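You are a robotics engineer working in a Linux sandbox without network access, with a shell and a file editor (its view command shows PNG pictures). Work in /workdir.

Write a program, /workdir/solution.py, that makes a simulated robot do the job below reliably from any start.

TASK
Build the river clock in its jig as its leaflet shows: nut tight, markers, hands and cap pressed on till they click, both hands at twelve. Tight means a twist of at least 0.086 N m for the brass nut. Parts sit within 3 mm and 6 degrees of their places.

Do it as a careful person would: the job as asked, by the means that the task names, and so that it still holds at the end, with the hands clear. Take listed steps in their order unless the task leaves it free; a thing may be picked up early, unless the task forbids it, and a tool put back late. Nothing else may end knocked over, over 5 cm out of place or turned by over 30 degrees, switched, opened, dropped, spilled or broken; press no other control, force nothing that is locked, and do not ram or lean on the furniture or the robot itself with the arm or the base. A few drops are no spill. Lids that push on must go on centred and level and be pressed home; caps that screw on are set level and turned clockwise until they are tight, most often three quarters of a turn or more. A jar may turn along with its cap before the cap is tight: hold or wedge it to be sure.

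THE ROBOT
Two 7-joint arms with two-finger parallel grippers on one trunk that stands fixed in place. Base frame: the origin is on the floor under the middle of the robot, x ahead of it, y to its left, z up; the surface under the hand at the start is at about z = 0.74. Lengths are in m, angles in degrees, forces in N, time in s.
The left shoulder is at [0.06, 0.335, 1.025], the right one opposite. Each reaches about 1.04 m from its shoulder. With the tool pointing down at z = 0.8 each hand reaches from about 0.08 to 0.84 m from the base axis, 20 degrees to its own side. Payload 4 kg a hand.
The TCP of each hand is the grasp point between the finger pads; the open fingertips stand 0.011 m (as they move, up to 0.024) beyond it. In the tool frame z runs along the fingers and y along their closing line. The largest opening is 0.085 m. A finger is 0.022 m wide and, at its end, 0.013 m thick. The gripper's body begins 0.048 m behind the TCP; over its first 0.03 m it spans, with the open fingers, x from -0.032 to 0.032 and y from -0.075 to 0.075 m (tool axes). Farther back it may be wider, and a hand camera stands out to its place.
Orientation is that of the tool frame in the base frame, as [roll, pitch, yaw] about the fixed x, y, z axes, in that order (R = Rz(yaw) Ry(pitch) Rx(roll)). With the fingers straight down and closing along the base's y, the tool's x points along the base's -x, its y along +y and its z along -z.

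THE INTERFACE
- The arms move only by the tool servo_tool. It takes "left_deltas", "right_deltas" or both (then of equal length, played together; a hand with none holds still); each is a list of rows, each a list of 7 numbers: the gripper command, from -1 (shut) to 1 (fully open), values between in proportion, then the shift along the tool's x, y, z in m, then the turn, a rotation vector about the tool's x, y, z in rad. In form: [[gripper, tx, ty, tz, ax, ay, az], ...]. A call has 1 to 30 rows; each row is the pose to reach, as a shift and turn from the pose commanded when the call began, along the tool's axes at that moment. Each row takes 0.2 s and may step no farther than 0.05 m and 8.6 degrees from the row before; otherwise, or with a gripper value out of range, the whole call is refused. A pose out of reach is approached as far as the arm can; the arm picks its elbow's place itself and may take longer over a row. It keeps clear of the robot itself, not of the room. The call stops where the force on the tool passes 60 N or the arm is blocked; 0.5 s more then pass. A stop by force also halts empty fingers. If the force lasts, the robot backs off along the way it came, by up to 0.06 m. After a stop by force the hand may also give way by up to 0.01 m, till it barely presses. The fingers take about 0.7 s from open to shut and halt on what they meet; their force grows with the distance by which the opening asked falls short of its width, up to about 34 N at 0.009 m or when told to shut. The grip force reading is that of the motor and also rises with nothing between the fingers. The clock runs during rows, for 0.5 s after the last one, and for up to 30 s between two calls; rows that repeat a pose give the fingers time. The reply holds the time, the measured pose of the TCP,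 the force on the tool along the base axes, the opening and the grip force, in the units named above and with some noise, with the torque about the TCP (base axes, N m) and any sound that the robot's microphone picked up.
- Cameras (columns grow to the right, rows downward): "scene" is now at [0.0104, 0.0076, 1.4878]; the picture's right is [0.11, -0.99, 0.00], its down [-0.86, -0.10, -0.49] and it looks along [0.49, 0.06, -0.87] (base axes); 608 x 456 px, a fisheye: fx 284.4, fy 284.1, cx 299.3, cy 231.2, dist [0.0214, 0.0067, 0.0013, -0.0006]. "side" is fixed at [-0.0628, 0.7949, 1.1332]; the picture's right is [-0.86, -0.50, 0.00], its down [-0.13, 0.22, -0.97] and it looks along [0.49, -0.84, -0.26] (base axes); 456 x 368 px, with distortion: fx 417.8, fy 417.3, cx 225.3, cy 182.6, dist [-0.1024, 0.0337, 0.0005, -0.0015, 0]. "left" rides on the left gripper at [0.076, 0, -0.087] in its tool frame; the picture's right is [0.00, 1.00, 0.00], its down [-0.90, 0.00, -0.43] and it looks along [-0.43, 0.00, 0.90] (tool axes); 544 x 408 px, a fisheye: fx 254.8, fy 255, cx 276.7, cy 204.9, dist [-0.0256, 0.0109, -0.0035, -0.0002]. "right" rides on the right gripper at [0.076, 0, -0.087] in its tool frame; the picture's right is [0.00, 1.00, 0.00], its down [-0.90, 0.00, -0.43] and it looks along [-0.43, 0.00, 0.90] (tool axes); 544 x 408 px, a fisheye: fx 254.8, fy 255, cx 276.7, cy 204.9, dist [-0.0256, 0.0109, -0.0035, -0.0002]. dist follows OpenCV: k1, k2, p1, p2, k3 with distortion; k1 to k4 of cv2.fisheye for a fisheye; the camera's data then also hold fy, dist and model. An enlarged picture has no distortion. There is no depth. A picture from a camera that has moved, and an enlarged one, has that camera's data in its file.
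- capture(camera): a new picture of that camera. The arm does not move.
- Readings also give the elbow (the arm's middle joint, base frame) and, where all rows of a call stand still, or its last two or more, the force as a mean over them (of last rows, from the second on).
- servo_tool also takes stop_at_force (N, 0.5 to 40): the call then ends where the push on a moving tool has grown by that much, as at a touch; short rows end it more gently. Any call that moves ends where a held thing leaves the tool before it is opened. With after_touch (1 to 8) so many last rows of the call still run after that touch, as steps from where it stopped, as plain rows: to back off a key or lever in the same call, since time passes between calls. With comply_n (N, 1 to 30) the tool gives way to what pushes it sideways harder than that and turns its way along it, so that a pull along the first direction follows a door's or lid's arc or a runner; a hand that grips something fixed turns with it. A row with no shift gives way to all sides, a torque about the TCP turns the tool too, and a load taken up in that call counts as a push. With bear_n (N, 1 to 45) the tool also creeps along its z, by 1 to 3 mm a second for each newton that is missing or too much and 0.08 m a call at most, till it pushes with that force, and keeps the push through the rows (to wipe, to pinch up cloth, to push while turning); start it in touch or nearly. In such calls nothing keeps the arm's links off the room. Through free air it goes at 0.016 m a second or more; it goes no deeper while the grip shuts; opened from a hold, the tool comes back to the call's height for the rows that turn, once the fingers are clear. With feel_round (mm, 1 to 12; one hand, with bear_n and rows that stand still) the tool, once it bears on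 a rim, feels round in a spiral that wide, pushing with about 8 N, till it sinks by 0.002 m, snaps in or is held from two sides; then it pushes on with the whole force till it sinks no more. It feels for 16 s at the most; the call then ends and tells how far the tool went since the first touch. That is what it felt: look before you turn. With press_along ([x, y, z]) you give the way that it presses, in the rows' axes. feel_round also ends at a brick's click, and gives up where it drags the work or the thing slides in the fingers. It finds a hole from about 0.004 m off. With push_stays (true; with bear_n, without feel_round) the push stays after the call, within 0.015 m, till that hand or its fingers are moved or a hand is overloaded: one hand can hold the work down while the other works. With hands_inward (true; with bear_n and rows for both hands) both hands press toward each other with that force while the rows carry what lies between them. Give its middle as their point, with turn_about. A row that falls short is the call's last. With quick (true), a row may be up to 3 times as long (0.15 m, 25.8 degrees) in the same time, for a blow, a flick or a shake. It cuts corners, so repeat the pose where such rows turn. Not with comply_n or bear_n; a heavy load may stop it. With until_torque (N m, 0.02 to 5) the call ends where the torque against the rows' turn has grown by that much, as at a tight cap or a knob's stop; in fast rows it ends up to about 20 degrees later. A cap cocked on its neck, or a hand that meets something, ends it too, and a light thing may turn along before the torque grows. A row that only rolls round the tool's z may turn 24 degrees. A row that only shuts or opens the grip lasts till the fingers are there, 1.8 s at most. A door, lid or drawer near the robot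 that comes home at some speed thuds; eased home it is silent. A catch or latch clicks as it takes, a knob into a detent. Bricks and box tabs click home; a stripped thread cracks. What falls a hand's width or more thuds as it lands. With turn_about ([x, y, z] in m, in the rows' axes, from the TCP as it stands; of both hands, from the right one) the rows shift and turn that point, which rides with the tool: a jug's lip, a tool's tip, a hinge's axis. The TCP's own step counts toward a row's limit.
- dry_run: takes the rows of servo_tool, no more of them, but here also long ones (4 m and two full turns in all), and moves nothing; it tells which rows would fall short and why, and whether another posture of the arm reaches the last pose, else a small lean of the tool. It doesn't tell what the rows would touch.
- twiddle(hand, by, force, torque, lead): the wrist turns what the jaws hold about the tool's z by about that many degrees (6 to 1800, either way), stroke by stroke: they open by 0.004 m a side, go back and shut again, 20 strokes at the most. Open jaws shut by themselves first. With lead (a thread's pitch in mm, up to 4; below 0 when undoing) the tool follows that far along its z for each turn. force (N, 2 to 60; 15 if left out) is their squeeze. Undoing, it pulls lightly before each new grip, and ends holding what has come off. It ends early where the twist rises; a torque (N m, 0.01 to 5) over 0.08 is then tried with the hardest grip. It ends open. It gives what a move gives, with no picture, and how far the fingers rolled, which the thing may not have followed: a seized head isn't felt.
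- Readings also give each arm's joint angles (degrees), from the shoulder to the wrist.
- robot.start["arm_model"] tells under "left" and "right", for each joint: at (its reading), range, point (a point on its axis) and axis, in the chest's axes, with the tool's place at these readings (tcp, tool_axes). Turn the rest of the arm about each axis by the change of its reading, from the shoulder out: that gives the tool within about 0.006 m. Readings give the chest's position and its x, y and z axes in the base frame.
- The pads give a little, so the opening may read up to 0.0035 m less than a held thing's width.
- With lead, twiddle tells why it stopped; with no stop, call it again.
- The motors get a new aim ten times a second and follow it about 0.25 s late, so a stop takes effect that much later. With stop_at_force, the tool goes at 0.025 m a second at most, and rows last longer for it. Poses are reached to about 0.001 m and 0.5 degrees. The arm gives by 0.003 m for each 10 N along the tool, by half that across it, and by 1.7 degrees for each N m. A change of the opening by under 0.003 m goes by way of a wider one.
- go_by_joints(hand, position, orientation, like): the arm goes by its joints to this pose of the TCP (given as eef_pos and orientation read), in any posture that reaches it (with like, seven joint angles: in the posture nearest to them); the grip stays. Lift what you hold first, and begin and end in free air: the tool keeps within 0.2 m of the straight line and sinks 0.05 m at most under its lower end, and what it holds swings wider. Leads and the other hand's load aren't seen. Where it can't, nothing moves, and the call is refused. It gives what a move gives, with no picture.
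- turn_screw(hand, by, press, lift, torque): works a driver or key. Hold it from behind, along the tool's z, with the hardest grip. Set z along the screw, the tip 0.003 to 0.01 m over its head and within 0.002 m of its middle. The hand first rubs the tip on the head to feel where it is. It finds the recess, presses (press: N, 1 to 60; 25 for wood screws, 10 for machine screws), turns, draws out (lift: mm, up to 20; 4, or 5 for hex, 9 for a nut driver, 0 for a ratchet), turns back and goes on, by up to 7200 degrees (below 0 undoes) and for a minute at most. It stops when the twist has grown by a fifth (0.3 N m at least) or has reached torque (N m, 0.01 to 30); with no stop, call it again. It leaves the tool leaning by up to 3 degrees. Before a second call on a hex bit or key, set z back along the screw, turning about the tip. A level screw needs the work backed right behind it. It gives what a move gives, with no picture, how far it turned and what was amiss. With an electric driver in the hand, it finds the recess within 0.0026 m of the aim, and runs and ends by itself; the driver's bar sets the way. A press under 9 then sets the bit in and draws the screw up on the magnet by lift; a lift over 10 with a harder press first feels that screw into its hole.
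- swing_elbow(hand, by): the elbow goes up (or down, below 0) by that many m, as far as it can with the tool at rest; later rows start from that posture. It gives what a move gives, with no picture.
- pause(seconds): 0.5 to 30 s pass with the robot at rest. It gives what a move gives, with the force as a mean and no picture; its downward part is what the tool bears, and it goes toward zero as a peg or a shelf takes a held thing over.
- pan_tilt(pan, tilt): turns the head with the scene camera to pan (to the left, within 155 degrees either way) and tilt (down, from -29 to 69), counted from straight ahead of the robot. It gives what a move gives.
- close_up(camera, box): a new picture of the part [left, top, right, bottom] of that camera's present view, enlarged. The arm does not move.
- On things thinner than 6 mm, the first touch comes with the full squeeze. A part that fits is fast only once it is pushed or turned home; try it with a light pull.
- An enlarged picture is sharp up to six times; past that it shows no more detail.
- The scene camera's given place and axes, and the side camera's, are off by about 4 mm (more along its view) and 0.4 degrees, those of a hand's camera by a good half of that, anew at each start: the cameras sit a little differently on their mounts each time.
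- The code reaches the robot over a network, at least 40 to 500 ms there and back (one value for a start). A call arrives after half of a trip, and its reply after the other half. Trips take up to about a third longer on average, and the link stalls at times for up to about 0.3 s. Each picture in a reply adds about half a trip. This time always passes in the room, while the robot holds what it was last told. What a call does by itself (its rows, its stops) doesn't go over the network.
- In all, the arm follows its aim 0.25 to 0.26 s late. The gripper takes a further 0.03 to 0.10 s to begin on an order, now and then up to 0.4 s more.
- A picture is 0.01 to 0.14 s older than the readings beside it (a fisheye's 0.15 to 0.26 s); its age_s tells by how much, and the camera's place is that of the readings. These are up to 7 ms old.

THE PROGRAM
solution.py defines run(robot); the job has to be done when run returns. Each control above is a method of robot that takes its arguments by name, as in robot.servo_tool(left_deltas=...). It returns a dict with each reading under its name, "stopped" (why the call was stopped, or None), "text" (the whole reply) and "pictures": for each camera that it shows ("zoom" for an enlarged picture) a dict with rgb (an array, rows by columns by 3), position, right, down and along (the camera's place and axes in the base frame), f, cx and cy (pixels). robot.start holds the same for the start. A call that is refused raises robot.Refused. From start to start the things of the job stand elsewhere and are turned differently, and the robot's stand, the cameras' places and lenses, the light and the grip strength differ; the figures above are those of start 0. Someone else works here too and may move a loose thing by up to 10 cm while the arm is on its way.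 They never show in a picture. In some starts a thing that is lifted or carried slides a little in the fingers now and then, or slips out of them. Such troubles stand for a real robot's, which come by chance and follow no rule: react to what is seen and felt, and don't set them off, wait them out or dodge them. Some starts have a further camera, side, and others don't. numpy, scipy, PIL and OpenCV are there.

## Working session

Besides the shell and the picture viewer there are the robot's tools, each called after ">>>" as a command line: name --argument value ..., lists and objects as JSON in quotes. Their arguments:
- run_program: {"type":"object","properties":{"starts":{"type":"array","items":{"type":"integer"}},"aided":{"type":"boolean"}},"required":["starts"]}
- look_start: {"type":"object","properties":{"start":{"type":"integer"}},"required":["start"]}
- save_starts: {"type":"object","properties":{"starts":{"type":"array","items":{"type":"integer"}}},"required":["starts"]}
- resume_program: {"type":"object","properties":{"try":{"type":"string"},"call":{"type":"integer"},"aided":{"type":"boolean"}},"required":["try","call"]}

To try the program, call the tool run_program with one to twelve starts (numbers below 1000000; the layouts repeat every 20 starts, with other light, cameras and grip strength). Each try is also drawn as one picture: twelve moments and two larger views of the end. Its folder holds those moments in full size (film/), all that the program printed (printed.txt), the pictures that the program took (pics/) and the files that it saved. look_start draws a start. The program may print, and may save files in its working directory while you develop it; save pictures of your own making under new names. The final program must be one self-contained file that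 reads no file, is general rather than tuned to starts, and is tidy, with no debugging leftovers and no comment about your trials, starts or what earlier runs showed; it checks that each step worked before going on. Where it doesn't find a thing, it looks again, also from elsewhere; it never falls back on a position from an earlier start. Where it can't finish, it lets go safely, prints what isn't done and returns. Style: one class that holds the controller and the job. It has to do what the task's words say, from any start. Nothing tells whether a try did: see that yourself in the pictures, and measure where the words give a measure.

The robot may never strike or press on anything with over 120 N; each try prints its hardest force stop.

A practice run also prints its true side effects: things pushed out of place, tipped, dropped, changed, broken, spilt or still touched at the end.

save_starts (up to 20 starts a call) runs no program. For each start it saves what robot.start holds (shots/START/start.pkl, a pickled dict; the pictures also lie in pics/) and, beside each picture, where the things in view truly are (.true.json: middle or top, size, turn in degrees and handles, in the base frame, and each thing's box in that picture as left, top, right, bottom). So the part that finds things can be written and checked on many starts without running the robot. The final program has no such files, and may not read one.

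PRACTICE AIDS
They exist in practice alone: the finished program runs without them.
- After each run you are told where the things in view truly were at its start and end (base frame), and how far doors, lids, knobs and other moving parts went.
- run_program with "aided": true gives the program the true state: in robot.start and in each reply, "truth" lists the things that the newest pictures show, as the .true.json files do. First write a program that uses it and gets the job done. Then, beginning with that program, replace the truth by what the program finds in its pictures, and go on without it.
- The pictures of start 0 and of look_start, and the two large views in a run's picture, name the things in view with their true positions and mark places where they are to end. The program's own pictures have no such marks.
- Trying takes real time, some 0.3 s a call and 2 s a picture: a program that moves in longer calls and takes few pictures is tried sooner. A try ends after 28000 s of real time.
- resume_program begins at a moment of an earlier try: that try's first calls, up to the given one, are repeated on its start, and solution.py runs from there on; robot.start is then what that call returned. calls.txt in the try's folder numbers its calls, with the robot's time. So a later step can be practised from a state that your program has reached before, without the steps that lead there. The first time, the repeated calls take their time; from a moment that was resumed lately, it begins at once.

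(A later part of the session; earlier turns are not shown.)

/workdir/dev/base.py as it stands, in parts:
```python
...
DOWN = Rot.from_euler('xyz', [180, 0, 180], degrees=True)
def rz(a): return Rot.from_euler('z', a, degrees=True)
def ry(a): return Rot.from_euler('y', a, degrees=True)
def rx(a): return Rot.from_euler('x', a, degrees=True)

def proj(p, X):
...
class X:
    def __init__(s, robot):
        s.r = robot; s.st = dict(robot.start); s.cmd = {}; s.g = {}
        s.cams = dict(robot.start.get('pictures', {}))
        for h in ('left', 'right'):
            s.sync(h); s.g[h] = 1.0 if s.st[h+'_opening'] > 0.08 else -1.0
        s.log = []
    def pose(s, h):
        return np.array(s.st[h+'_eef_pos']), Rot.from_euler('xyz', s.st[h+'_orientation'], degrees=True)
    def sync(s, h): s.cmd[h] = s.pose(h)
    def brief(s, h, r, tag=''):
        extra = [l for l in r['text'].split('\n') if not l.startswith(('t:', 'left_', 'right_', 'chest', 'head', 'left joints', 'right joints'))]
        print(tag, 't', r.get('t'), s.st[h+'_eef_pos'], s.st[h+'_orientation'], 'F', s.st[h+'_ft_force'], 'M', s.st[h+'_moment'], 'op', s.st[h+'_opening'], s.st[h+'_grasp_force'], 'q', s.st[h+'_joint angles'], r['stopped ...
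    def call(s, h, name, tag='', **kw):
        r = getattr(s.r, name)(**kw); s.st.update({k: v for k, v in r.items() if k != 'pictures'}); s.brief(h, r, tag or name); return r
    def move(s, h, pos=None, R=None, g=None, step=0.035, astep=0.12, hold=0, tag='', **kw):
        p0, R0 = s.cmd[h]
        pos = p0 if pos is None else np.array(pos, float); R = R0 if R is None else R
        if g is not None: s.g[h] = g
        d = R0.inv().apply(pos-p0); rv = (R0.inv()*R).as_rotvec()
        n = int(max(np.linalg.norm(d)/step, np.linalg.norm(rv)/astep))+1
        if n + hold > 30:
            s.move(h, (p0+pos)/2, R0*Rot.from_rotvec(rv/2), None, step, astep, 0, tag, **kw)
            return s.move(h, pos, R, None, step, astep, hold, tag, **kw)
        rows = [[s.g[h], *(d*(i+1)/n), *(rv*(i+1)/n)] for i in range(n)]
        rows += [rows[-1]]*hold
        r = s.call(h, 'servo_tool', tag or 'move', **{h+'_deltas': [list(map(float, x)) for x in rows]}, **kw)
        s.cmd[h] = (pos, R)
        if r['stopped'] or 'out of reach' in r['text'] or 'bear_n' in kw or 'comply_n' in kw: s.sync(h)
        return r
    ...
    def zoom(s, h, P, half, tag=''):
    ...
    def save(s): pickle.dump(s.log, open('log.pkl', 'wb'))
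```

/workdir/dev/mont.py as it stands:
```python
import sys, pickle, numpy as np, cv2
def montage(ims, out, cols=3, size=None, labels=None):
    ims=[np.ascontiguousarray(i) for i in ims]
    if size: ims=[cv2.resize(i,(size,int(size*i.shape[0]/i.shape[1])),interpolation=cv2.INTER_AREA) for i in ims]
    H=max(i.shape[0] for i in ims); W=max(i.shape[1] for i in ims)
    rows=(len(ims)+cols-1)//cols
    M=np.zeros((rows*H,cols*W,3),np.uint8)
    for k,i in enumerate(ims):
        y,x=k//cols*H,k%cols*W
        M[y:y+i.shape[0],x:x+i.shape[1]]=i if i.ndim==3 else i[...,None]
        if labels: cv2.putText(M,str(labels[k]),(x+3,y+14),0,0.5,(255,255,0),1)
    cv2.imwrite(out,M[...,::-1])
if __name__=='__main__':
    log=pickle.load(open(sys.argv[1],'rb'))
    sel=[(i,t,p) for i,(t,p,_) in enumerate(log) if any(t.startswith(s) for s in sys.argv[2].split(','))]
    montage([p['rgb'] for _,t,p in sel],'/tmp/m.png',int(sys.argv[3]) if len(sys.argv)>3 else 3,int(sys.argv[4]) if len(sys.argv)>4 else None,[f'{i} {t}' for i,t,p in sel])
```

```bash
cd /workdir; cat runs/005_start0/printed.txt | sed 's/ q \[[^]]*\]//' | cut -c1-190 | head -42; python3 dev/mont.py runs/005_start0/log.pkl fing 3
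```

```text
move t 2.0 [0.4474, 0.3472, 1.1006] [-179.8, -0.1, -159.9] F [0.2, 0.4, 0.0] M [-0.03, -0.02, 0.0] op 0.0854 0.0 None []
move t 4.6 [0.4589, 0.0002, 0.9199] [-179.9, 0.0, -180.0] F [0.0, 0.0, 0.1] M [-0.04, 0.01, 0.01] op 0.0851 0.1 None []
['stopped', 'text', 'taken', 'pictures'] taken
   cam [ 3.8330e-01 -5.0000e-04  1.0075e+00] [ 4.300e-01 -5.000e-04 -9.028e-01] [-7.e-04  1.e+00 -9.e-04] 0.17
pause t 5.8 [0.4589, 0.0, 0.9199] [180.0, 0.0, -180.0] F [-0.3, -0.8, -0.2] M [0.0, 0.01, 0.01] op 0.0851 0.2 None []
['stopped', 'text', 'taken', 'pictures'] taken
   cam [ 3.8330e-01 -5.0000e-04  1.0075e+00] [ 0.4302 -0.     -0.9027] [-7.e-04  1.e+00 -3.e-04] 0.192
pause t 7.1 [0.4589, 0.0, 0.9199] [180.0, 0.0, -180.0] F [0.2, -0.2, 0.1] M [0.01, 0.02, 0.02] op 0.0851 0.1 None []
['stopped', 'text', 'taken', 'pictures'] taken
   cam [ 3.8330e-01 -5.0000e-04  1.0075e+00] [ 0.4303 -0.     -0.9027] [-7.e-04  1.e+00 -3.e-04] 0.191
pause t 8.4 [0.459, 0.0, 0.9199] [180.0, 0.0, -180.0] F [0.2, 0.4, -0.2] M [0.04, -0.01, -0.02] op 0.0851 0.1 None []
move t 11.4 [0.459, 0.0697, 0.8998] [-180.0, 0.0, 120.0] F [-0.2, 0.2, -0.2] M [0.0, 0.05, -0.02] op 0.0851 0.2 None []
   cam [0.4208 0.136  0.9874] [ 0.2131 -0.3734 -0.9029] [ 0.8663  0.4995 -0.0021] 0.189
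pause t 12.6 [0.4591, 0.0696, 0.9] [-180.0, 0.0, 120.0] F [-0.3, 0.4, -0.3] M [-0.02, 0.0, 0.0] op 0.0851 0.1 None []
   cam [0.4209 0.136  0.9876] [ 0.2133 -0.3732 -0.9029] [ 0.8663  0.4995 -0.0018] 0.177
pause t 13.9 [0.4591, 0.0696, 0.9] [-180.0, 0.0, 120.0] F [0.4, 0.1, 1.0] M [-0.01, 0.0, -0.02] op 0.0851 0.1 None []
   cam [0.4208 0.136  0.9876] [ 0.2132 -0.3732 -0.9029] [ 0.8663  0.4995 -0.0018] 0.196
pause t 15.2 [0.4591, 0.0696, 0.9] [-180.0, 0.0, 120.0] F [-0.6, 0.3, 0.2] M [-0.02, 0.02, 0.02] op 0.0851 0.0 None []
move t 16.6 [0.4591, 0.0696, 0.9] [-180.0, 0.0, 120.0] F [-0.1, -0.1, 0.2] M [-0.02, -0.01, 0.01] op 0.0647 0.0 None []
move t 18.2 [0.4591, 0.0696, 0.9] [-180.0, 0.0, 120.0] F [-0.2, 0.4, -0.5] M [0.0, 0.04, 0.0] op 0.0424 0.0 None []
move t 19.8 [0.4591, 0.0696, 0.9] [-180.0, 0.0, 120.0] F [0.5, 0.2, 0.9] M [-0.01, 0.0, -0.01] op 0.0252 0.2 None []
move t 21.4 [0.4591, 0.0696, 0.9] [-180.0, 0.0, 120.0] F [-0.4, -0.5, -0.5] M [0.04, -0.01, -0.02] op 0.0124 0.1 None []
move t 22.9 [0.4591, 0.0696, 0.9] [-180.0, 0.0, 120.0] F [0.2, 0.2, 0.4] M [0.02, 0.01, -0.01] op 0.0 24.9 None []
move t 25.9 [0.4647, 0.0708, 0.8595] [-180.0, 0.0, -179.9] F [0.4, 0.5, -0.3] M [-0.03, -0.01, -0.02] op 0.0 24.8 None []
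move t 26.7 [0.463, 0.0728, 0.8807] [179.9, 0.0, 180.0] F [-0.8, -0.4, 0.6] M [-0.01, -0.04, 0.02] op 0.0 25.0 None []
move t 27.5 [0.4631, 0.0727, 0.8811] [-180.0, 0.0, 180.0] F [0.3, -0.1, -0.6] M [0.04, 0.02, -0.02] op 0.0 25.7 None []
move t 28.8 [0.4649, 0.0714, 0.826] [-180.0, 0.0, -179.9] F [0.0, -0.4, 0.5] M [-0.03, 0.0, -0.01] op 0.0 25.3 None []
TOUCH pocket floor t 31.2 [0.4652, 0.0707, 0.8135] [-180.0, 0.0, 180.0] F [-0.2, 0.3, 1.1] M [0.0, -0.02, 0.01] op 0.0 25.5 stopped in row 9 (right hand): the force on the tool changed by as
pause t 32.3 [0.4652, 0.0708, 0.8135] [-180.0, 0.0, -179.9] F [0.5, 0.0, 0.3] M [0.04, 0.0, 0.0] op 0.0 25.3 None []
move t 33.5 [0.4614, 0.0718, 0.8795] [179.9, 0.0, -179.9] F [0.7, 0.9, -0.2] M [-0.02, 0.02, 0.01] op 0.0 25.5 None []
move t 34.4 [0.4269, 0.0706, 0.8809] [-180.0, 0.1, -179.9] F [-0.3, 1.0, -0.3] M [-0.01, 0.03, 0.0] op 0.0 25.5 None []
move t 35.6 [0.426, 0.072, 0.8319] [-180.0, 0.0, -179.9] F [-0.3, 0.0, -0.1] M [0.0, 0.01, 0.01] op 0.0 25.5 None []
TOUCH rim t 37.8 [0.4303, 0.0708, 0.8184] [-180.0, 0.0, 180.0] F [0.3, -0.3, 0.0] M [-0.01, 0.03, 0.0] op 0.0 25.3 stopped in row 8 (right hand): the force on the tool changed by as much as 
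pause t 38.9 [0.4302, 0.0709, 0.8184] [-180.0, 0.0, -179.9] F [-1.1, -0.2, 0.8] M [-0.01, -0.03, 0.02] op 0.0 25.1 None []
move t 40.0 [0.4277, 0.0706, 0.881] [179.9, 0.0, 180.0] F [-0.1, -0.4, -0.6] M [0.04, 0.0, 0.0] op 0.0 25.3 None []
move t 41.2 [0.5101, 0.019, 0.8807] [-180.0, -0.2, -179.8] F [-0.4, 0.1, -0.1] M [-0.06, -0.03, 0.0] op 0.0 25.1 None []
move t 42.4 [0.5133, 0.0202, 0.8414] [179.9, -0.1, -180.0] F [-0.5, -0.2, 0.6] M [0.01, 0.03, 0.02] op 0.0 25.7 None []
TOUCH post t 44.5 [0.5124, 0.0216, 0.8314] [179.9, -0.1, -180.0] F [0.3, 0.1, 0.2] M [-0.02, -0.03, 0.0] op 0.0 25.3 stopped in row 8 (right hand): the force on the tool changed by as much a
pause t 45.6 [0.5124, 0.0216, 0.8314] [179.9, -0.1, -180.0] F [-0.1, 0.6, -0.5] M [0.01, 0.01, -0.02] op 0.0 25.4 None []
move t 46.6 [0.5121, 0.0204, 0.8817] [179.8, -0.1, -180.0] F [-0.3, 0.4, -0.7] M [0.01, 0.0, 0.0] op 0.0 25.4 None []
move t 47.8 [0.6011, 0.049, 0.882] [180.0, -0.2, -180.0] F [-0.2, 0.2, 0.2] M [-0.05, -0.04, 0.02] op 0.0 24.9 None []
move t 49.2 [0.6006, 0.0502, 0.7809] [-180.0, 0.0, 179.9] F [-0.9, 0.6, -0.5] M [-0.01, -0.01, 0.0] op 0.0 25.3 None []
```

View /tmp/m.png

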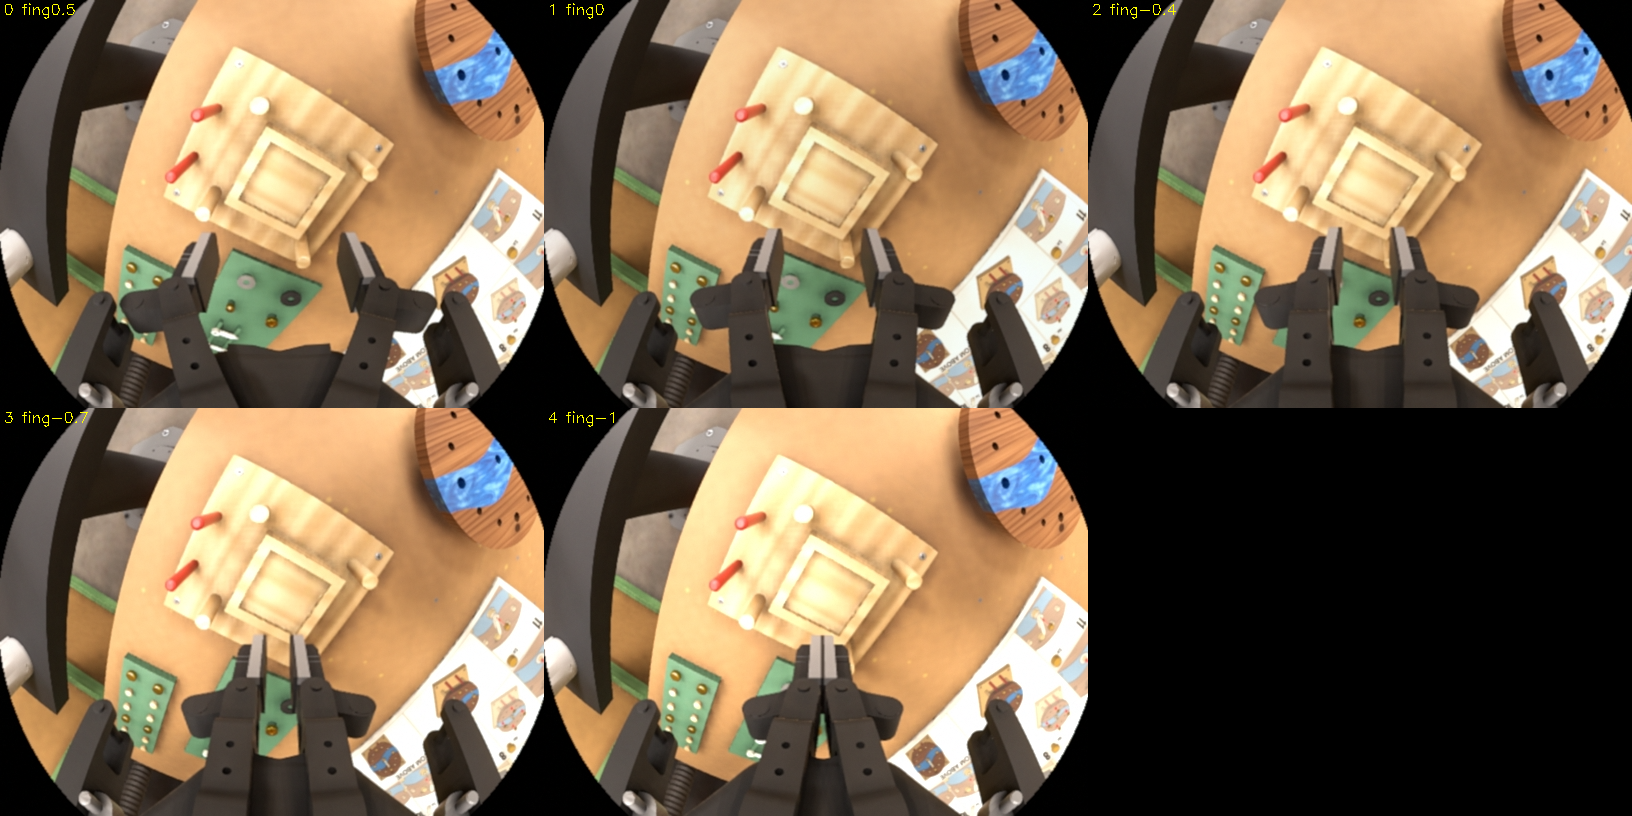

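```bash
cd /workdir; cat > dev/meas.py <<'E'
import pickle, numpy as np, sys, cv2
sys.path.insert(0,'dev')
from base import *
from mont import montage
from scipy.optimize import least_squares
log=pickle.load(open('runs/004_start0/log.pkl','rb'))
def corr(p,c):
    A=np.array([p['right'],p['down'],p['along']]).T
    q=dict(p); q['position']=p['position']+A@c[:3]
    q['right'],q['down'],q['along']=(A@Rot.from_rotvec(c[3:6]).as_matrix()).T
    return q
def ray(p,uv):
    d=p['along']+p['right']*(uv[0]-p['cx'])/p['f']+p['down']*(uv[1]-p['cy'])/p['f']; return d/np.linalg.norm(d)
def onz(p,uv,z):
    d=ray(p,uv); return p['position']+d*(z-p['position'][2])/d[2]
def tri(L):
    A=np.zeros((3,3)); b=np.zeros(3)
    for p,uv in L:
        d=ray(p,uv); M=np.eye(3)-np.outer(d,d); A+=M; b+=M@p['position']
    return np.linalg.solve(A,b)
if __name__=='__main__':
    # dial
    p=log[29][1]
    H=[(1359,812),(1300,946),(1376,957),(1448,930),(1498,871),(1512,794),(1485,719),(1422,667),(1340,655),(1264,686),(1215,751),(1206,829),(1238,900)]
    P=np.array([onz(p,(u-1088,v-544),0.808) for u,v in H]); print(P[0])
    d=P[1:]-P[0]; print(np.round(np.hypot(d[:,0],d[:,1])*1e3,1), np.round(np.degrees(np.arctan2(d[:,1],d[:,0])),1))
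    for uv in [(1338,584),(1538,672),(1139,800),(1580,800),(1359,1017)]: 
        q=onz(p,(uv[0]-1088,uv[1]-544),0.808)-P[0]; print(np.round(rz(23).apply(q)*1e3,1),np.linalg.norm(q))
    print('mm/px',np.linalg.norm(onz(p,(270,270),0.808)-onz(p,(271,270),0.808))*1e3)
    # shaft
    p=log[28][1]; T=tri([(log[24][1],(256,332)),(log[26][1],(794-544,398)),(p,(1331-1088,441))]); print('tip',T)
    for z in np.arange(0.756,0.806,0.002): print(round(z,3),np.round(proj(p,[T[0],T[1],z+T[2]-0.8035])+[1088,0],0),end=';')
    print(); print(np.linalg.norm(p['position']-T)/p['f']*1e3)
    c=np.load('/tmp/c_right.npy'); c[2]+=0.002; 
    def rect(p,C,half,px=0.0001):
        g=np.arange(-half,half,px); X,Y=np.meshgrid(g,g); W=np.stack([C[0]+X,C[1]-Y,C[2]+0*X],-1); uv=proj(p,W).astype('f4')
        im=cv2.remap(p['rgb'],uv[...,0],uv[...,1],cv2.INTER_CUBIC).copy()
        for k in range(0,len(g),50):
            cv2.line(im,(k,0),(k,8),(255,0,0)); cv2.line(im,(0,k),(8,k),(255,0,0))
        return im
    q=corr(log[11][1],c); q2=corr(log[12][1],c); q3=corr(log[21][1],c)
    montage([rect(q,[.561,-.071,.759],.015),rect(q,[.497,-.073,.758],.015),rect(q,[.563,-.126,.763],.015),rect(q,[.499,-.128,.764],.015)],'/tmp/m.png',4)
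    montage([rect(q3,[.524,-.198,.762],.03),rect(q3,[.528,-.249,.762],.03)],'/tmp/m2.png',2)
    a=cv2.imread('/tmp/m.png'); b=cv2.imread('/tmp/m2.png'); w=min(a.shape[1],b.shape[1]); cv2.imwrite('/tmp/m.png',np.vstack([a[:,:w],b[:,:w]]))
    def T3(name,*L): print(name,np.round(tri([(corr(log[i][1],c),(u%544,v%544)) for i,u,v in L]),4))
    T3('steel',(11,123,168),(14,1205,206),(17,965,711),(20,375,1201))
    T3('rubber',(11,419,157),(14,1524,200),(17,896,902))
    T3('nut',(11,420,414),(14,1498,384),(17,671,921),(20,133,1502))
    T3('cap',(11,138,424),(14,1248,388),(17,686,739),(20,125,1210))
    T3('hourhub',(12,746,160),(15,199,775),(18,1483,790),(21,943,1287))
    T3('minhub',(12,761,369),(15,226,882),(18,1247,796),(21,713,1296))
    T3('hourtip',(12,922,148),(15,389,757),(18,1519,884),(21,956,1451))
    T3('mintip',(12,988,352),(15,451,865),(18,1333,921),(21,738,1519))
    T3('traycorner',(12,638,482),(15,117,898))
    T3('rail end',(12,882,40),(15,346,680),(21,1063,1412))
E
python3 dev/meas.py
```

```text
[0.56670572 0.29736148 0.808     ]
[62.9 63.1 63.1 62.9 62.7 62.8 63.1 63.  63.  63.  63.2 62.9] [ -23.6    6.4   36.4   66.4   96.6  126.7  156.6 -173.4 -143.7 -113.5
  -83.8  -53.7]
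[-79.2 -42.    0. ] 0.08964939581191346
[-79.   43.3   0. ] 0.09012167450678056
[ 30.1 -84.5   0. ] 0.08967445873697415
[-39.4  81.2   0. ] 0.09022807306603416
[83.1 34.9  0. ] 0.09008979616448201
mm/px 0.4088379933176405
tip [0.38577071 0.29131748 0.80914862]
0.756 [1349.  220.];0.758 [1348.  228.];0.76 [1347.  237.];0.762 [1346.  245.];0.764 [1346.  254.];0.766 [1345.  262.];0.768 [1344.  271.];0.77 [1343.  280.];0.772 [1342.  289.];0.774 [1341.  298.];0.776 [1340.  307.];0.778 [1339.  316.];0.78 [1338.  326.];0.782 [1337.  335.];0.784 [1336.  345.];0.786 [1336.  354.];0.788 [1335.  364.];0.79 [1334.  374.];0.792 [1333.  384.];0.794 [1332.  395.];0.796 [1330.  405.];0.798 [1329.  416.];0.8 [1328.  426.];0.802 [1327.  437.];0.804 [1326.  448.];0.806 [1325.  459.];
0.15661366208258717
steel [ 0.4961 -0.0746  0.7582]
rubber [ 0.5592 -0.0723  0.7587]
nut [ 0.561  -0.1264  0.7631]
cap [ 0.4984 -0.1287  0.7633]
hourhub [ 0.5029 -0.1972  0.7628]
minhub [ 0.5049 -0.2481  0.763 ]
hourtip [ 0.5399 -0.1956  0.7595]
mintip [ 0.5557 -0.2458  0.7596]
traycorner [ 0.4717 -0.2944  0.7463]
rail end [ 0.5311 -0.1723  0.7557]
```

View /tmp/m.png

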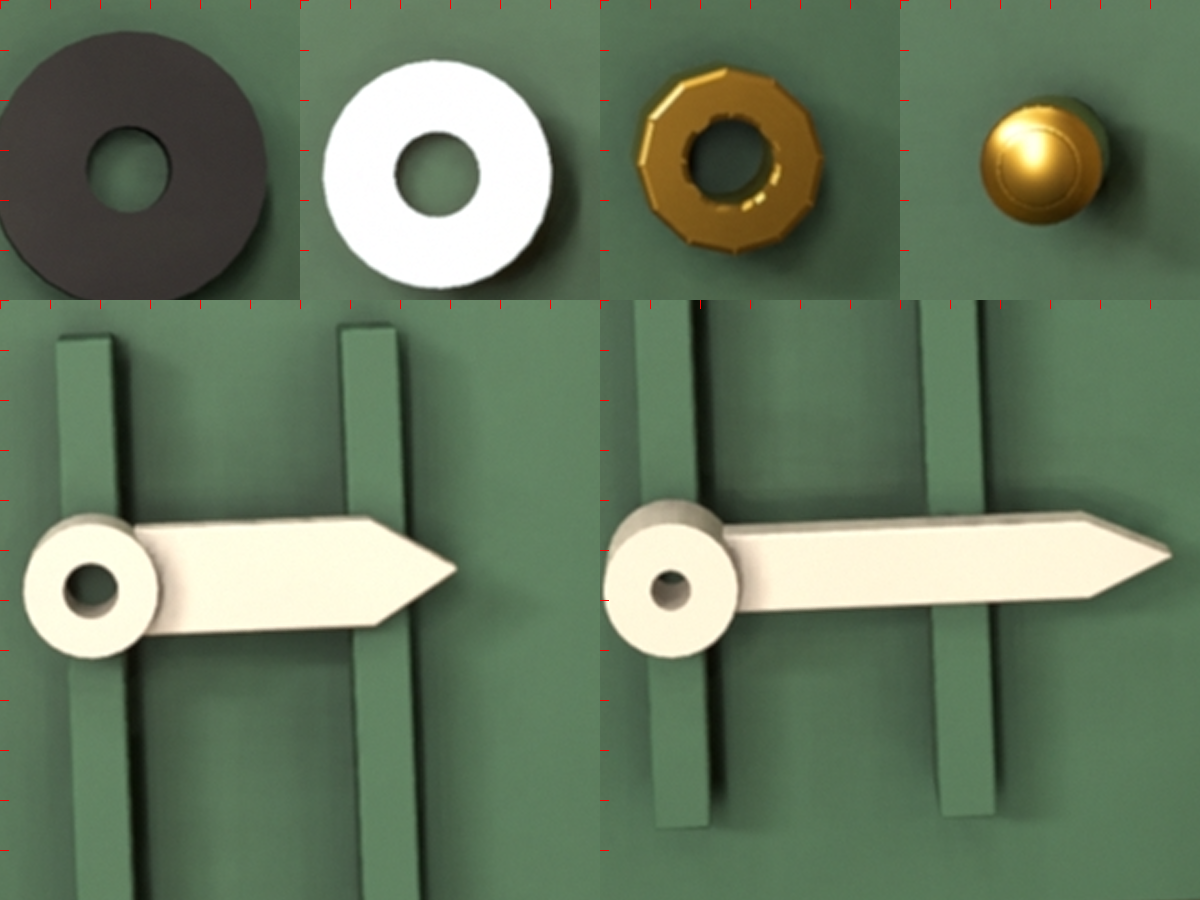

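```bash
cd /workdir; cat > dev/e3.py <<'E'
def run(robot):
    x = X(robot); x.brief = lambda *a: None
    h='right'; rng=np.random.default_rng(0)
    W=np.array([0.497,-0.073,0.758]); W2=np.array([0.561,-0.071,0.759])
    def shot(tag):
        x.call(h,'pause',seconds=0.5); x.zoom(h,W,0.02,tag)
    x.move('left', [0.45, 0.35, 1.10], rz(20)*DOWN)
    P=W+[0,0,0.045]
    x.move(h,P+[0,0,0.05],DOWN)
    for i in range(10):
        if i%3==2: x.move(h,P+rng.normal(0,0.02,3)*[1,1,0]+[0,0,0.04])
        x.move(h,P+rng.normal(0,0.002,3)); shot('a'); print(np.round((x.pose(h)[0]-x.cmd[h][0])*1e3,1))
    for yaw in (30,-30,-60,-90,-120,-150,-180):
        for dz in (0,0.07):
            x.move(h,P+[0,0,dz],rz(yaw)*DOWN); shot('b')
    for yaw in (-90,0):
        for t in (-20,20):
            x.move(h,P+[0,0,0.03],rz(yaw)*DOWN*ry(t)); shot('c')
            x.move(h,P+[0,0,0.03],rz(yaw)*DOWN*rx(t)); shot('c')
    x.save()
E
cat dev/base.py dev/e3.py > solution.py
```

```text
(no output)
```

>>> run_program --starts '[0]'

```text
start 0: the program ran to its end; ended at 94 s after 101 calls; force stops 0; side effects: none; picture: runs/006_start0/film.png
truly, at the start (base frame, m): clock movement middle [0.383, 0.292, 0.772], turned -68.0 degrees; river dial middle [0.568, 0.297, 0.799], turned -113.0 degrees; rubber washer middle [0.561, -0.071, 0.757], turned -88.0 degrees; steel washer middle [0.497, -0.073, 0.757], turned -88.0 degrees; brass hour marker middle [0.352, -0.143, 0.755], turned -88.0 degrees; maple hour marker middle [0.353, -0.181, 0.755], turned -88.0 degrees; maple hour marker middle [0.354, -0.219, 0.755], turned -88.0 degrees; brass hour marker middle [0.356, -0.257, 0.755], turned -88.0 degrees; maple hour marker middle [0.357, -0.295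, 0.755], turned -88.0 degrees; maple hour marker middle [0.358, -0.333, 0.755], turned -88.0 degrees; brass hour marker middle [0.394, -0.141, 0.755], turned -88.0 degrees; maple hour marker middle [0.395, -0.179, 0.755], turned -88.0 degrees; maple hour marker middle [0.396, -0.217, 0.755], turned -88.0 degrees; brass hour marker middle [0.397, -0.255, 0.755], turned -88.0 degrees; maple hour marker middle [0.399, -0.293, 0.755], turned -88.0 degrees; maple hour marker middle [0.4, -0.331, 0.755], turned -88.0 degrees
truly, at the end (base frame, m): clock movement middle [0.383, 0.292, 0.772], turned -68.0 degrees; river dial middle [0.568, 0.297, 0.799], turned -113.0 degrees; rubber washer middle [0.561, -0.071, 0.757], turned -88.0 degrees; steel washer middle [0.497, -0.073, 0.757], turned -88.0 degrees; brass hour marker middle [0.352, -0.143, 0.755], turned -88.0 degrees; maple hour marker middle [0.353, -0.181, 0.755], turned -88.0 degrees; maple hour marker middle [0.354, -0.219, 0.755], turned -88.0 degrees; brass hour marker middle [0.356, -0.257, 0.755], turned -88.0 degrees; maple hour marker middle [0.357, -0.295, 0.755], turned -88.0 degrees; maple hour marker middle [0.358, -0.333, 0.755], turned -88.0 degrees; brass hour marker middle [0.394, -0.141, 0.755], turned -88.0 degrees; maple hour marker middle [0.395, -0.179, 0.755], turned -88.0 degrees; maple hour marker middle [0.396, -0.217, 0.755], turned -88.0 degrees; brass hour marker middle [0.397, -0.255, 0.755], turned -88.0 degrees; maple hour marker middle [0.399, -0.293, 0.755], turned -88.0 degrees; maple hour marker middle [0.4, -0.331, 0.755], turned -88.0 degrees
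[-0.1  1.7  0.4]
[1.8 1.6 1.6]
[0.2 1.  0.2]
[0.3 0.1 2.2]
[ 0.6 -0.7  0.9]
[-0.7  0.6  2.3]
[0.9 0.7 2. ]
[0.  0.8 1.1]
[-2.2  1.9 -0.9]
[-1.  -0.2  0.5]
```

```bash
cd /workdir; cat > dev/an3.py <<'E'
import sys; sys.path.insert(0,'dev')
from meas import *
log=pickle.load(open('runs/006_start0/log.pkl','rb'))
UV=[];ims=[]
for t,p,st in log:
    im=p['rgb'].astype('f4'); g=(im[...,1]-im[...,0])/(im.sum(-1)+30)
    m=((g<0.02)&(im.sum(-1)>200)).astype('u1')
    n,l,s,c=cv2.connectedComponentsWithStats(m); u0=proj(p,[.497,-.073,.758])
    k=min([k for k in range(1,n) if s[k,4]>3000],key=lambda k:np.linalg.norm(c[k]-u0))
    cs,hi=cv2.findContours((l==k).astype('u1'),cv2.RETR_CCOMP,cv2.CHAIN_APPROX_NONE)
    o=max(cs,key=len)[:,0]; P=np.array([onz(p,uv,.758) for uv in o])[:,:2]
    cen=P.mean(0); away=cen-p['position'][:2]; away/=np.linalg.norm(away)
    P=P[(P-cen)@away>-0.002]
    f=least_squares(lambda x:np.linalg.norm(P-x[:2],axis=1)-0.01147,cen,loss='soft_l1',f_scale=1e-4)
    UV.append(proj(p,[*f.x,.758])); i=p['rgb'].copy(); cv2.circle(i,tuple(int(a) for a in UV[-1]),4,(255,0,0),-1); ims.append(i)
    R=Rot.from_euler('xyz',st['right_orientation'],degrees=True)
    print(t,np.round(f.x*1e3,1),np.round(R.inv().apply(p['position']-st['right_eef_pos'])*1e3,1),np.round(R.inv().apply(p['along']),4),np.round(R.inv().apply(p['right']),4), st['right_orientation'])
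montage(ims,'/tmp/m.png',8,150)
def cam2(p,st):
    R=Rot.from_euler('xyz',st['right_orientation'],degrees=True); q=dict(p)
    q['position']=np.array(st['right_eef_pos'])+R.apply([.076,0,-.087]); q['right'],q['down'],q['along']=R.apply([[0,1,0],[-.9026,0,-.4305],[-.4305,0,.9026]]); return q
for mode in (0,1):
    def res(x):
        r=[]
        for (t,p,st),uv in zip(log,UV):
            q=corr(cam2(p,st) if mode else p,x[:6]); r+=list((onz(q,uv,x[8])-x[6:9])[:2]*1e3)
        return np.r_[r,x[:3]/.003*.2,x[3:6]/.005*.2]
    s=least_squares(res,np.r_[np.zeros(6),.497,-.073,.758],x_scale=1e-3); print(mode,np.sqrt(np.mean(s.fun**2)),s.x[:3]*1e3,np.degrees(s.x[3:6]),s.x[6:]); print(np.round(s.fun[:-6].reshape(-1,2).T,1))
E
python3 dev/an3.py
```

```text
a [493.7 -71.3] [ 76.4   0.9 -87.9] [-4.307e-01  3.000e-04  9.025e-01] [9.e-04 1.e+00 0.e+00] [180.0, 0.0, -180.0]
a [494.6 -71.8] [ 76.7  -0.1 -86.1] [-0.4312  0.0012  0.9023] [ 1.4e-03  1.0e+00 -7.0e-04] [180.0, 0.0, -180.0]
a [493.8 -71.3] [ 76.3   0.6 -86.9] [-0.4304  0.0022  0.9026] [ 3.4e-03  1.0e+00 -9.0e-04] [180.0, 0.0, 180.0]
a [493.6 -71.8] [ 76.8   1.1 -85.3] [-4.293e-01  4.000e-04  9.032e-01] [ 3.e-04  1.e+00 -4.e-04] [180.0, 0.0, 180.0]
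a [494.1 -72.8] [ 77.1  -0.2 -86.6] [-4.311e-01 -3.000e-04  9.023e-01] [-3.e-04  1.e+00  3.e-04] [180.0, 0.0, 180.0]
a [495.  -72.4] [ 75.8  -0.1 -86.1] [-0.4317  0.0012  0.902 ] [ 7.e-04  1.e+00 -1.e-03] [180.0, 0.0, 180.0]
a [494.8 -72.8] [ 77.9  -0.2 -87. ] [-4.312e-01  6.000e-04  9.023e-01] [ 1.1e-03  1.0e+00 -2.0e-04] [180.0, 0.0, 180.0]
a [493.5 -71.9] [ 76.4   0.1 -86.2] [-0.4295  0.0012  0.9031] [-1.0e-04  1.0e+00 -1.3e-03] [180.0, 0.0, 180.0]
a [494.2 -72.3] [ 76.3  -0.2 -87.4] [-4.314e-01  6.000e-04  9.022e-01] [0.0013 1.     0.    ] [180.0, 0.0, 180.0]
a [493.8 -72.3] [ 77.5   1.4 -87.5] [-4.301e-01  8.000e-04  9.028e-01] [-7.0e-04  1.0e+00 -1.3e-03] [180.0, 0.0, 180.0]
b [495.5 -73.1] [ 75.5   0.7 -87.6] [-4.333e-01 -9.000e-04  9.013e-01] [0.0013 1.     0.0016] [179.7, -0.1, -150.2]
b [495.2 -72.4] [ 74.    0.6 -87. ] [-4.321e-01 -4.000e-04  9.018e-01] [0.0027 1.     0.0016] [179.7, -0.1, -150.2]
b [495.1 -69.9] [ 77.3   1.3 -86.5] [-4.300e-01  6.000e-04  9.028e-01] [-0.0021  1.     -0.0014] [-179.9, 0.0, 150.0]
b [496.7 -72. ] [ 75.6   0.4 -86.9] [-0.4297 -0.0011  0.9029] [-2.3e-03  1.0e+00  2.0e-04] [-179.9, 0.0, 150.0]
b [497.2 -71.1] [ 75.5   0.1 -86.3] [-4.293e-01  4.000e-04  9.031e-01] [2.9000e-03 1.0001e+00 8.0000e-04] [179.7, 0.2, 119.9]
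b [496.5 -70.7] [ 78.3   0.1 -85.6] [-4.285e-01 -8.000e-04  9.035e-01] [0.0021 1.     0.0018] [179.7, 0.2, 119.9]
b [497.7 -69.9] [ 76.5  -0.7 -85.8] [-4.282e-01  9.000e-04  9.037e-01] [-0.0011  1.     -0.0014] [180.0, 0.0, 90.1]
b [496.7 -72. ] [ 74.9  -0.6 -89.2] [-4.303e-01 -1.000e-04  9.028e-01] [-1.2e-03  1.0e+00 -4.0e-04] [180.0, -0.1, 90.1]
b [497.4 -72.6] [ 75.4  -1.2 -88.6] [-4.289e-01  6.000e-04  9.034e-01] [2.e-03 1.e+00 3.e-04] [179.8, 0.0, 59.8]
b [497.5 -73. ] [ 75.1  -1.2 -87.3] [-4.300e-01  1.000e-04  9.029e-01] [-1.e-03  1.e+00 -5.e-04] [179.9, 0.0, 59.8]
b [498.3 -73.1] [ 74.8  -0.8 -87. ] [-4.282e-01  6.000e-04  9.037e-01] [-0.0023  1.     -0.0018] [179.9, 0.0, 30.0]
b [498.  -73.3] [ 75.5   0.2 -85.8] [-4.313e-01  4.000e-04  9.021e-01] [-1.e-03  1.e+00 -9.e-04] [-180.0, -0.1, 30.0]
b [498.9 -72.9] [ 75.8  -0.8 -87.4] [-0.4301 -0.0033  0.9028] [-6.0e-04  1.0e+00  3.3e-03] [179.9, 0.0, -0.1]
b [497.2 -74. ] [ 75.6  -0.5 -87.7] [-0.4302 -0.001   0.9027] [0.0029 1.     0.0025] [179.9, 0.0, -0.1]
c [497.4 -71.1] [ 77.3  -1.  -86.7] [-4.285e-01 -2.000e-04  9.036e-01] [1.4e-03 1.0e+00 8.0e-04] [179.9, 20.1, 89.8]
c [497.  -71.2] [ 77.1  -1.3 -87.1] [-4.309e-01  5.000e-04  9.024e-01] [-2.e-04  1.e+00 -6.e-04] [160.1, 0.1, 90.1]
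c [496.9 -71.9] [ 75.3  -1.3 -87.7] [-4.308e-01 -3.000e-04  9.025e-01] [6.e-04 1.e+00 7.e-04] [179.7, -19.9, 90.0]
c [496.3 -72. ] [ 75.8  -0.4 -88.1] [-0.4293 -0.0035  0.9031] [-0.0016  1.      0.0032] [-160.3, -0.2, 90.1]
c [493.7 -72.1] [ 77.5   0.6 -87.7] [-4.278e-01  7.000e-04  9.038e-01] [ 3.e-04  1.e+00 -7.e-04] [-180.0, 20.2, 180.0]
c [495.6 -71. ] [ 76.6   1.5 -87.6] [-0.4321  0.0019  0.9019] [ 6.000e-04  9.999e-01 -1.700e-03] [164.9, 5.0, 179.6]
c [493.3 -72.4] [ 76.5  -0.6 -86.8] [-4.288e-01 -6.000e-04  9.035e-01] [-1.e-04  1.e+00  6.e-04] [179.7, -19.8, 179.9]
c [495.  -72.5] [ 76.8  -0.4 -87.8] [-0.4312  0.0014  0.9023] [ 1.600e-03  9.999e-01 -8.000e-04] [-160.3, 0.1, 179.8]
0 0.566890061538549 [-1.31547466  1.89540828 -3.246023  ] [ 0.25961029  0.13341228 -0.38416264] [ 0.4963018  -0.07290117  0.75713421]
[[-0.6  0.3 -0.3 -0.4 -0.1  0.7  0.5 -0.7  0.  -0.4  1.4  0.2  0.2  0.8
   1.2 -0.1  0.5 -0.6 -0.7 -0.1 -0.1  0.5  0.6 -0.1  0.  -0.5 -0.1 -0.5
  -1.1  0.7 -1.4  0.1]
 [ 0.6  0.2  0.8  0.2 -0.7 -0.4 -0.8  0.1 -0.3 -0.3  0.   0.2  1.3 -0.3
  -0.4  0.9  1.  -0.1 -1.1 -0.4 -0.5 -0.   0.8 -0.1  0.3  0.2 -0.6 -0.5
  -0.3  0.7 -0.3 -0.2]]
1 0.6422151892124057 [-0.83345148  1.62452452 -3.41527025] [-0.13280795 -0.0616313   0.26185187] [ 0.49694811 -0.07357453  0.75892649]
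[[-1.4  0.7 -0.7  0.9  0.4  0.   1.6 -0.4 -0.8  0.2 -0.1 -1.8  0.2  0.5
   0.3  1.3  0.3 -0.7  0.1  0.3  0.2 -0.7  0.3 -0.8  0.6 -0.5  0.2  0.
   0.1 -0.2 -0.4  0.2]
 [ 0.2  0.6  0.3 -0.5  0.   0.  -0.2  0.3  0.3 -1.3 -0.7 -0.4 -0.2 -0.1
   0.1 -1.8  0.1  1.8  0.3 -0.1  0.1  0.7  0.4 -0.2 -0.9 -0.2  0.5  0.1
  -0.2 -0.7  0.7  0.8]]
```

```bash
cd /workdir; python3 - <<'E'
s=open('dev/base.py').read()
s=s.replace("""s.st[h+'_grasp_force'], 'q', s.st[h+'_joint angles'], r['stopped'], extra)""","""s.st[h+'_grasp_force'], *(['q', s.st[h+'_joint angles']] if s.q else []), [e[:200] for e in extra])""")
s=s.replace("        s.log = []\n","        s.log = []; s.q = False\n")
s=s.replace("""        if r['stopped'] or 'out of reach' in r['text'] or 'bear_n' in kw or 'comply_n' in kw: s.sync(h)""","""        if r['stopped'] and "row's line" in r['stopped'] and np.linalg.norm(pos-p0) > 1e-4:
            u = (pos-p0)/np.linalg.norm(pos-p0); s.cmd[h] = (p0+u*((s.pose(h)[0]-p0)@u), R)
        elif r['stopped'] or 'out of reach' in r['text'] or 'bear_n' in kw or 'comply_n' in kw: s.sync(h)""")
s+='''
    def rel(s, h, d, **kw): return s.move(h, s.cmd[h][0]+np.array(d), **kw)
    def scene(s, P, half, tag):
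        if 'scene' not in s.cams: s.cams['scene'] = s.r.capture(camera='scene')['pictures']['scene']
        return s.zoom('scene', P, half, tag)
    def tipzoom(s, h, tag, half=0.03):
        p, R = s.pose(h); return s.zoom(h, p+R.apply([0, 0, 0.028]), half, tag)
def G(w): return float(np.clip(w/0.085*2-1, -1, 1))
def tip(w): return 0.011+np.sqrt(0.057**2-(w/2-0.0055)**2)-0.0434
'''
s=s.replace("        s.cams = dict(robot.start.get('pictures', {}))","        s.cams = dict(robot.start.get('pictures', {}))\n        for h in ('left', 'right'): s.cams[h] = dict(f=254.8, fy=255., cx=276.7, cy=204.9, dist=np.array([-0.0256, 0.0109, -0.0035, -0.0002]), model='fisheye', rgb=np.zeros((408, 544, 3)))")
open('dev/base.py','w').write(s)
E
cat > dev/e4.py <<'E'
def run(robot):
    x = X(robot); J=np.array([0.4645,0.0712])
    h='left'
    x.move(h,[0.383,0.292,0.88],rz(22)*DOWN,g=G(0.075))
    x.move(h,[0.383,0.292,0.748+tip(0.056)],hold=1)
    x.tipzoom(h,'a',0.05)
    x.move(h,g=-1)
    x.rel(h,[0,0,0.1]); x.tipzoom(h,'b',0.05)
    x.move(h,[*J,0.87],DOWN); x.move(h,[*J,0.748+tip(0.056)+0.048+0.012]); x.tipzoom(h,'c',0.06)
    x.rel(h,[0,0,-0.02],step=0.002,stop_at_force=4,tag='touch')
    x.move(h,hold=2,bear_n=10,feel_round=4,tag='feel')
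    x.tipzoom(h,'d',0.06)
    x.move(h,g=G(0.07)); x.rel(h,[0,0,0.1]); x.move(h,[0.42,0.3,0.95],rz(20)*DOWN)
    x.scene([*J,0.8],0.06,'e')
    h='right'
    W=[0.561,-0.071]
    x.move(h,[*W,0.85],DOWN,g=G(0.042)); x.move(h,[*W,0.7535+tip(0.028)],hold=1); x.tipzoom(h,'f')
    x.move(h,g=-1); x.rel(h,[0,0,0.11]); x.tipzoom(h,'g')
    x.move(h,[*J,0.89]); x.move(h,[*J,0.852+0.005-0.0025+tip(0.028)]); x.tipzoom(h,'h')
    x.rel(h,[0,0,-0.051],step=0.003,stop_at_force=3,tag='touch'); x.tipzoom(h,'i')
    x.scene([*J,0.82],0.06,'j')
    x.save()
E
cat dev/base.py dev/e4.py > solution.py
```

```text
(no output)
```

>>> run_program --starts '[0]'

```text
start 0: the program ran to its end; ended at 48 s after 28 calls; force stops 0; side effects: rc pad is still touched; picture: runs/007_start0/film.png
truly, at the start (base frame, m): clock movement middle [0.383, 0.292, 0.772], turned -68.0 degrees; river dial middle [0.568, 0.297, 0.799], turned -113.0 degrees; rubber washer middle [0.561, -0.071, 0.757], turned -88.0 degrees; steel washer middle [0.497, -0.073, 0.757], turned -88.0 degrees; brass hour marker middle [0.352, -0.143, 0.755], turned -88.0 degrees; maple hour marker middle [0.353, -0.181, 0.755], turned -88.0 degrees; maple hour marker middle [0.354, -0.219, 0.755], turned -88.0 degrees; brass hour marker middle [0.356, -0.257, 0.755], turned -88.0 degrees; maple hour marker middle [0.357, -0.295, 0.755], turned -88.0 degrees; maple hour marker middle [0.358, -0.333, 0.755], turned -88.0 degrees; brass hour marker middle [0.394, -0.141, 0.755], turned -88.0 degrees; maple hour marker middle [0.395, -0.179, 0.755], turned -88.0 degrees; maple hour marker middle [0.396, -0.217, 0.755], turned -88.0 degrees; brass hour marker middle [0.397, -0.255, 0.755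], turned -88.0 degrees; maple hour marker middle [0.399, -0.293, 0.755], turned -88.0 degrees; maple hour marker middle [0.4, -0.331, 0.755], turned -88.0 degrees
truly, at the end (base frame, m): clock movement middle [0.465, 0.071, 0.821], turned -90.0 degrees; river dial middle [0.568, 0.297, 0.799], turned -113.0 degrees; rubber washer middle [0.461, 0.071, 0.855], turned -87.0 degrees; steel washer middle [0.497, -0.073, 0.757], turned -88.0 degrees; brass hour marker middle [0.352, -0.143, 0.755], turned -88.0 degrees; maple hour marker middle [0.353, -0.181, 0.755], turned -88.0 degrees; maple hour marker middle [0.354, -0.219, 0.755], turned -88.0 degrees; brass hour marker middle [0.356, -0.257, 0.755], turned -88.0 degrees; maple hour marker middle [0.357, -0.295, 0.755], turned -88.0 degrees; maple hour marker middle [0.358, -0.333, 0.755], turned -88.0 degrees; brass hour marker middle [0.394, -0.141, 0.755], turned -88.0 degrees; maple hour marker middle [0.395, -0.179, 0.755], turned -88.0 degrees; maple hour marker middle [0.396, -0.217, 0.755], turned -88.0 degrees; brass hour marker middle [0.397, -0.255, 0.755], turned -88.0 degrees; maple hour marker middle [0.399, -0.293, 0.755], turned -88.0 degrees; maple hour marker middle [0.4, -0.331, 0.755], turned -88.0 degrees
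move t 2.4 [0.3801, 0.2907, 0.8797] [-180.0, -0.1, -157.9] F [0.2, 0.0, 0.3] M [0.01, -0.01, 0.01] op 0.0753 0.0 []
move t 4.0 [0.3801, 0.295, 0.7673] [-180.0, -0.1, -157.9] F [1.2, 0.2, 0.4] M [0.01, 0.01, 0.0] op 0.0753 0.1 []
move t 5.7 [0.3799, 0.2951, 0.7674] [-180.0, -0.1, -157.9] F [-0.9, 0.2, -0.4] M [-0.03, 0.0, 0.01] op 0.056 33.6 []
move t 6.9 [0.3832, 0.2921, 0.8686] [-179.9, -0.2, -158.2] F [0.6, 0.5, -1.6] M [-0.02, 0.03, -0.01] op 0.056 33.1 []
move t 9.9 [0.4615, 0.0703, 0.8706] [-180.0, 0.2, -179.9] F [0.4, -0.2, -0.3] M [0.02, -0.03, 0.04] op 0.056 33.5 []
move t 11.6 [0.4633, 0.0703, 0.8287] [-179.9, 0.2, -179.8] F [0.4, 0.0, 0.6] M [0.02, 0.02, -0.01] op 0.056 33.7 []
touch t 13.6 [0.4622, 0.0706, 0.821] [-179.9, -0.1, -179.9] F [-2.8, -0.2, -1.6] M [0.0, 0.05, -0.02] op 0.056 33.9 ["stopped in row 6 (left hand): the force on the tool changed by as much as was asked; the commanded pose now lies on the row's line, as far along as the tool got"]
feel t 31.0 [0.4623, 0.0718, 0.8162] [-180.0, 0.7, -179.9] F [1.7, -2.6, 6.0] M [0.04, 0.17, 0.13] op 0.056 33.2 ['the left tool went since the first touch: [-0.0015, 0.0001, 0.0002]']
move t 32.7 [0.4622, 0.0717, 0.8165] [-179.9, 0.8, -179.9] F [0.5, 0.4, 0.0] M [0.04, -0.01, 0.02] op 0.0698 0.0 []
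move t 34.7 [0.4577, 0.0749, 0.9121] [179.8, 0.5, 179.7] F [-1.3, 0.3, -0.1] M [0.0, -0.05, -0.01] op 0.0698 0.0 []
move t 36.8 [0.4166, 0.3014, 0.9467] [179.8, -0.3, -160.6] F [0.2, -0.1, 0.5] M [0.0, 0.04, 0.02] op 0.0698 0.0 []
move t 39.6 [0.5604, -0.0716, 0.8485] [179.9, 0.0, -180.0] F [-0.2, -0.5, 1.1] M [0.0, -0.02, 0.0] op 0.0423 0.0 []
move t 41.0 [0.5623, -0.0688, 0.7782] [179.9, 0.0, -180.0] F [0.6, 0.4, 0.4] M [0.01, -0.01, -0.02] op 0.0423 0.1 []
move t 42.4 [0.5624, -0.0688, 0.7785] [179.9, 0.0, -180.0] F [-0.2, -0.3, 0.2] M [-0.03, 0.0, 0.02] op 0.0282 34.1 []
move t 43.8 [0.5604, -0.0689, 0.8883] [179.9, 0.0, -180.0] F [-0.8, 0.4, -0.8] M [0.01, -0.02, -0.02] op 0.0282 33.9 []
move t 45.5 [0.4616, 0.0713, 0.8922] [180.0, 0.1, -180.0] F [0.8, 0.5, 0.6] M [0.07, 0.07, 0.04] op 0.0282 34.0 []
move t 46.4 [0.4612, 0.0715, 0.8789] [179.9, 0.0, -180.0] F [0.3, -0.2, -0.7] M [0.03, -0.02, -0.01] op 0.0282 34.0 []
touch t 47.9 [0.4625, 0.0698, 0.8743] [179.9, 0.0, -180.0] F [-0.6, -0.2, 0.4] M [-0.03, 0.02, 0.0] op 0.0282 33.9 ["stopped in row 4 (right hand): the force on the tool changed by as much as was asked; the commanded pose now lies on the row's line, as far along as the tool got"]
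```

```bash
cd /workdir; python3 dev/mont.py runs/007_start0/log.pkl a,b,c,d,e,f,g,h,i,j 5 330
```

```text
(no output)
```

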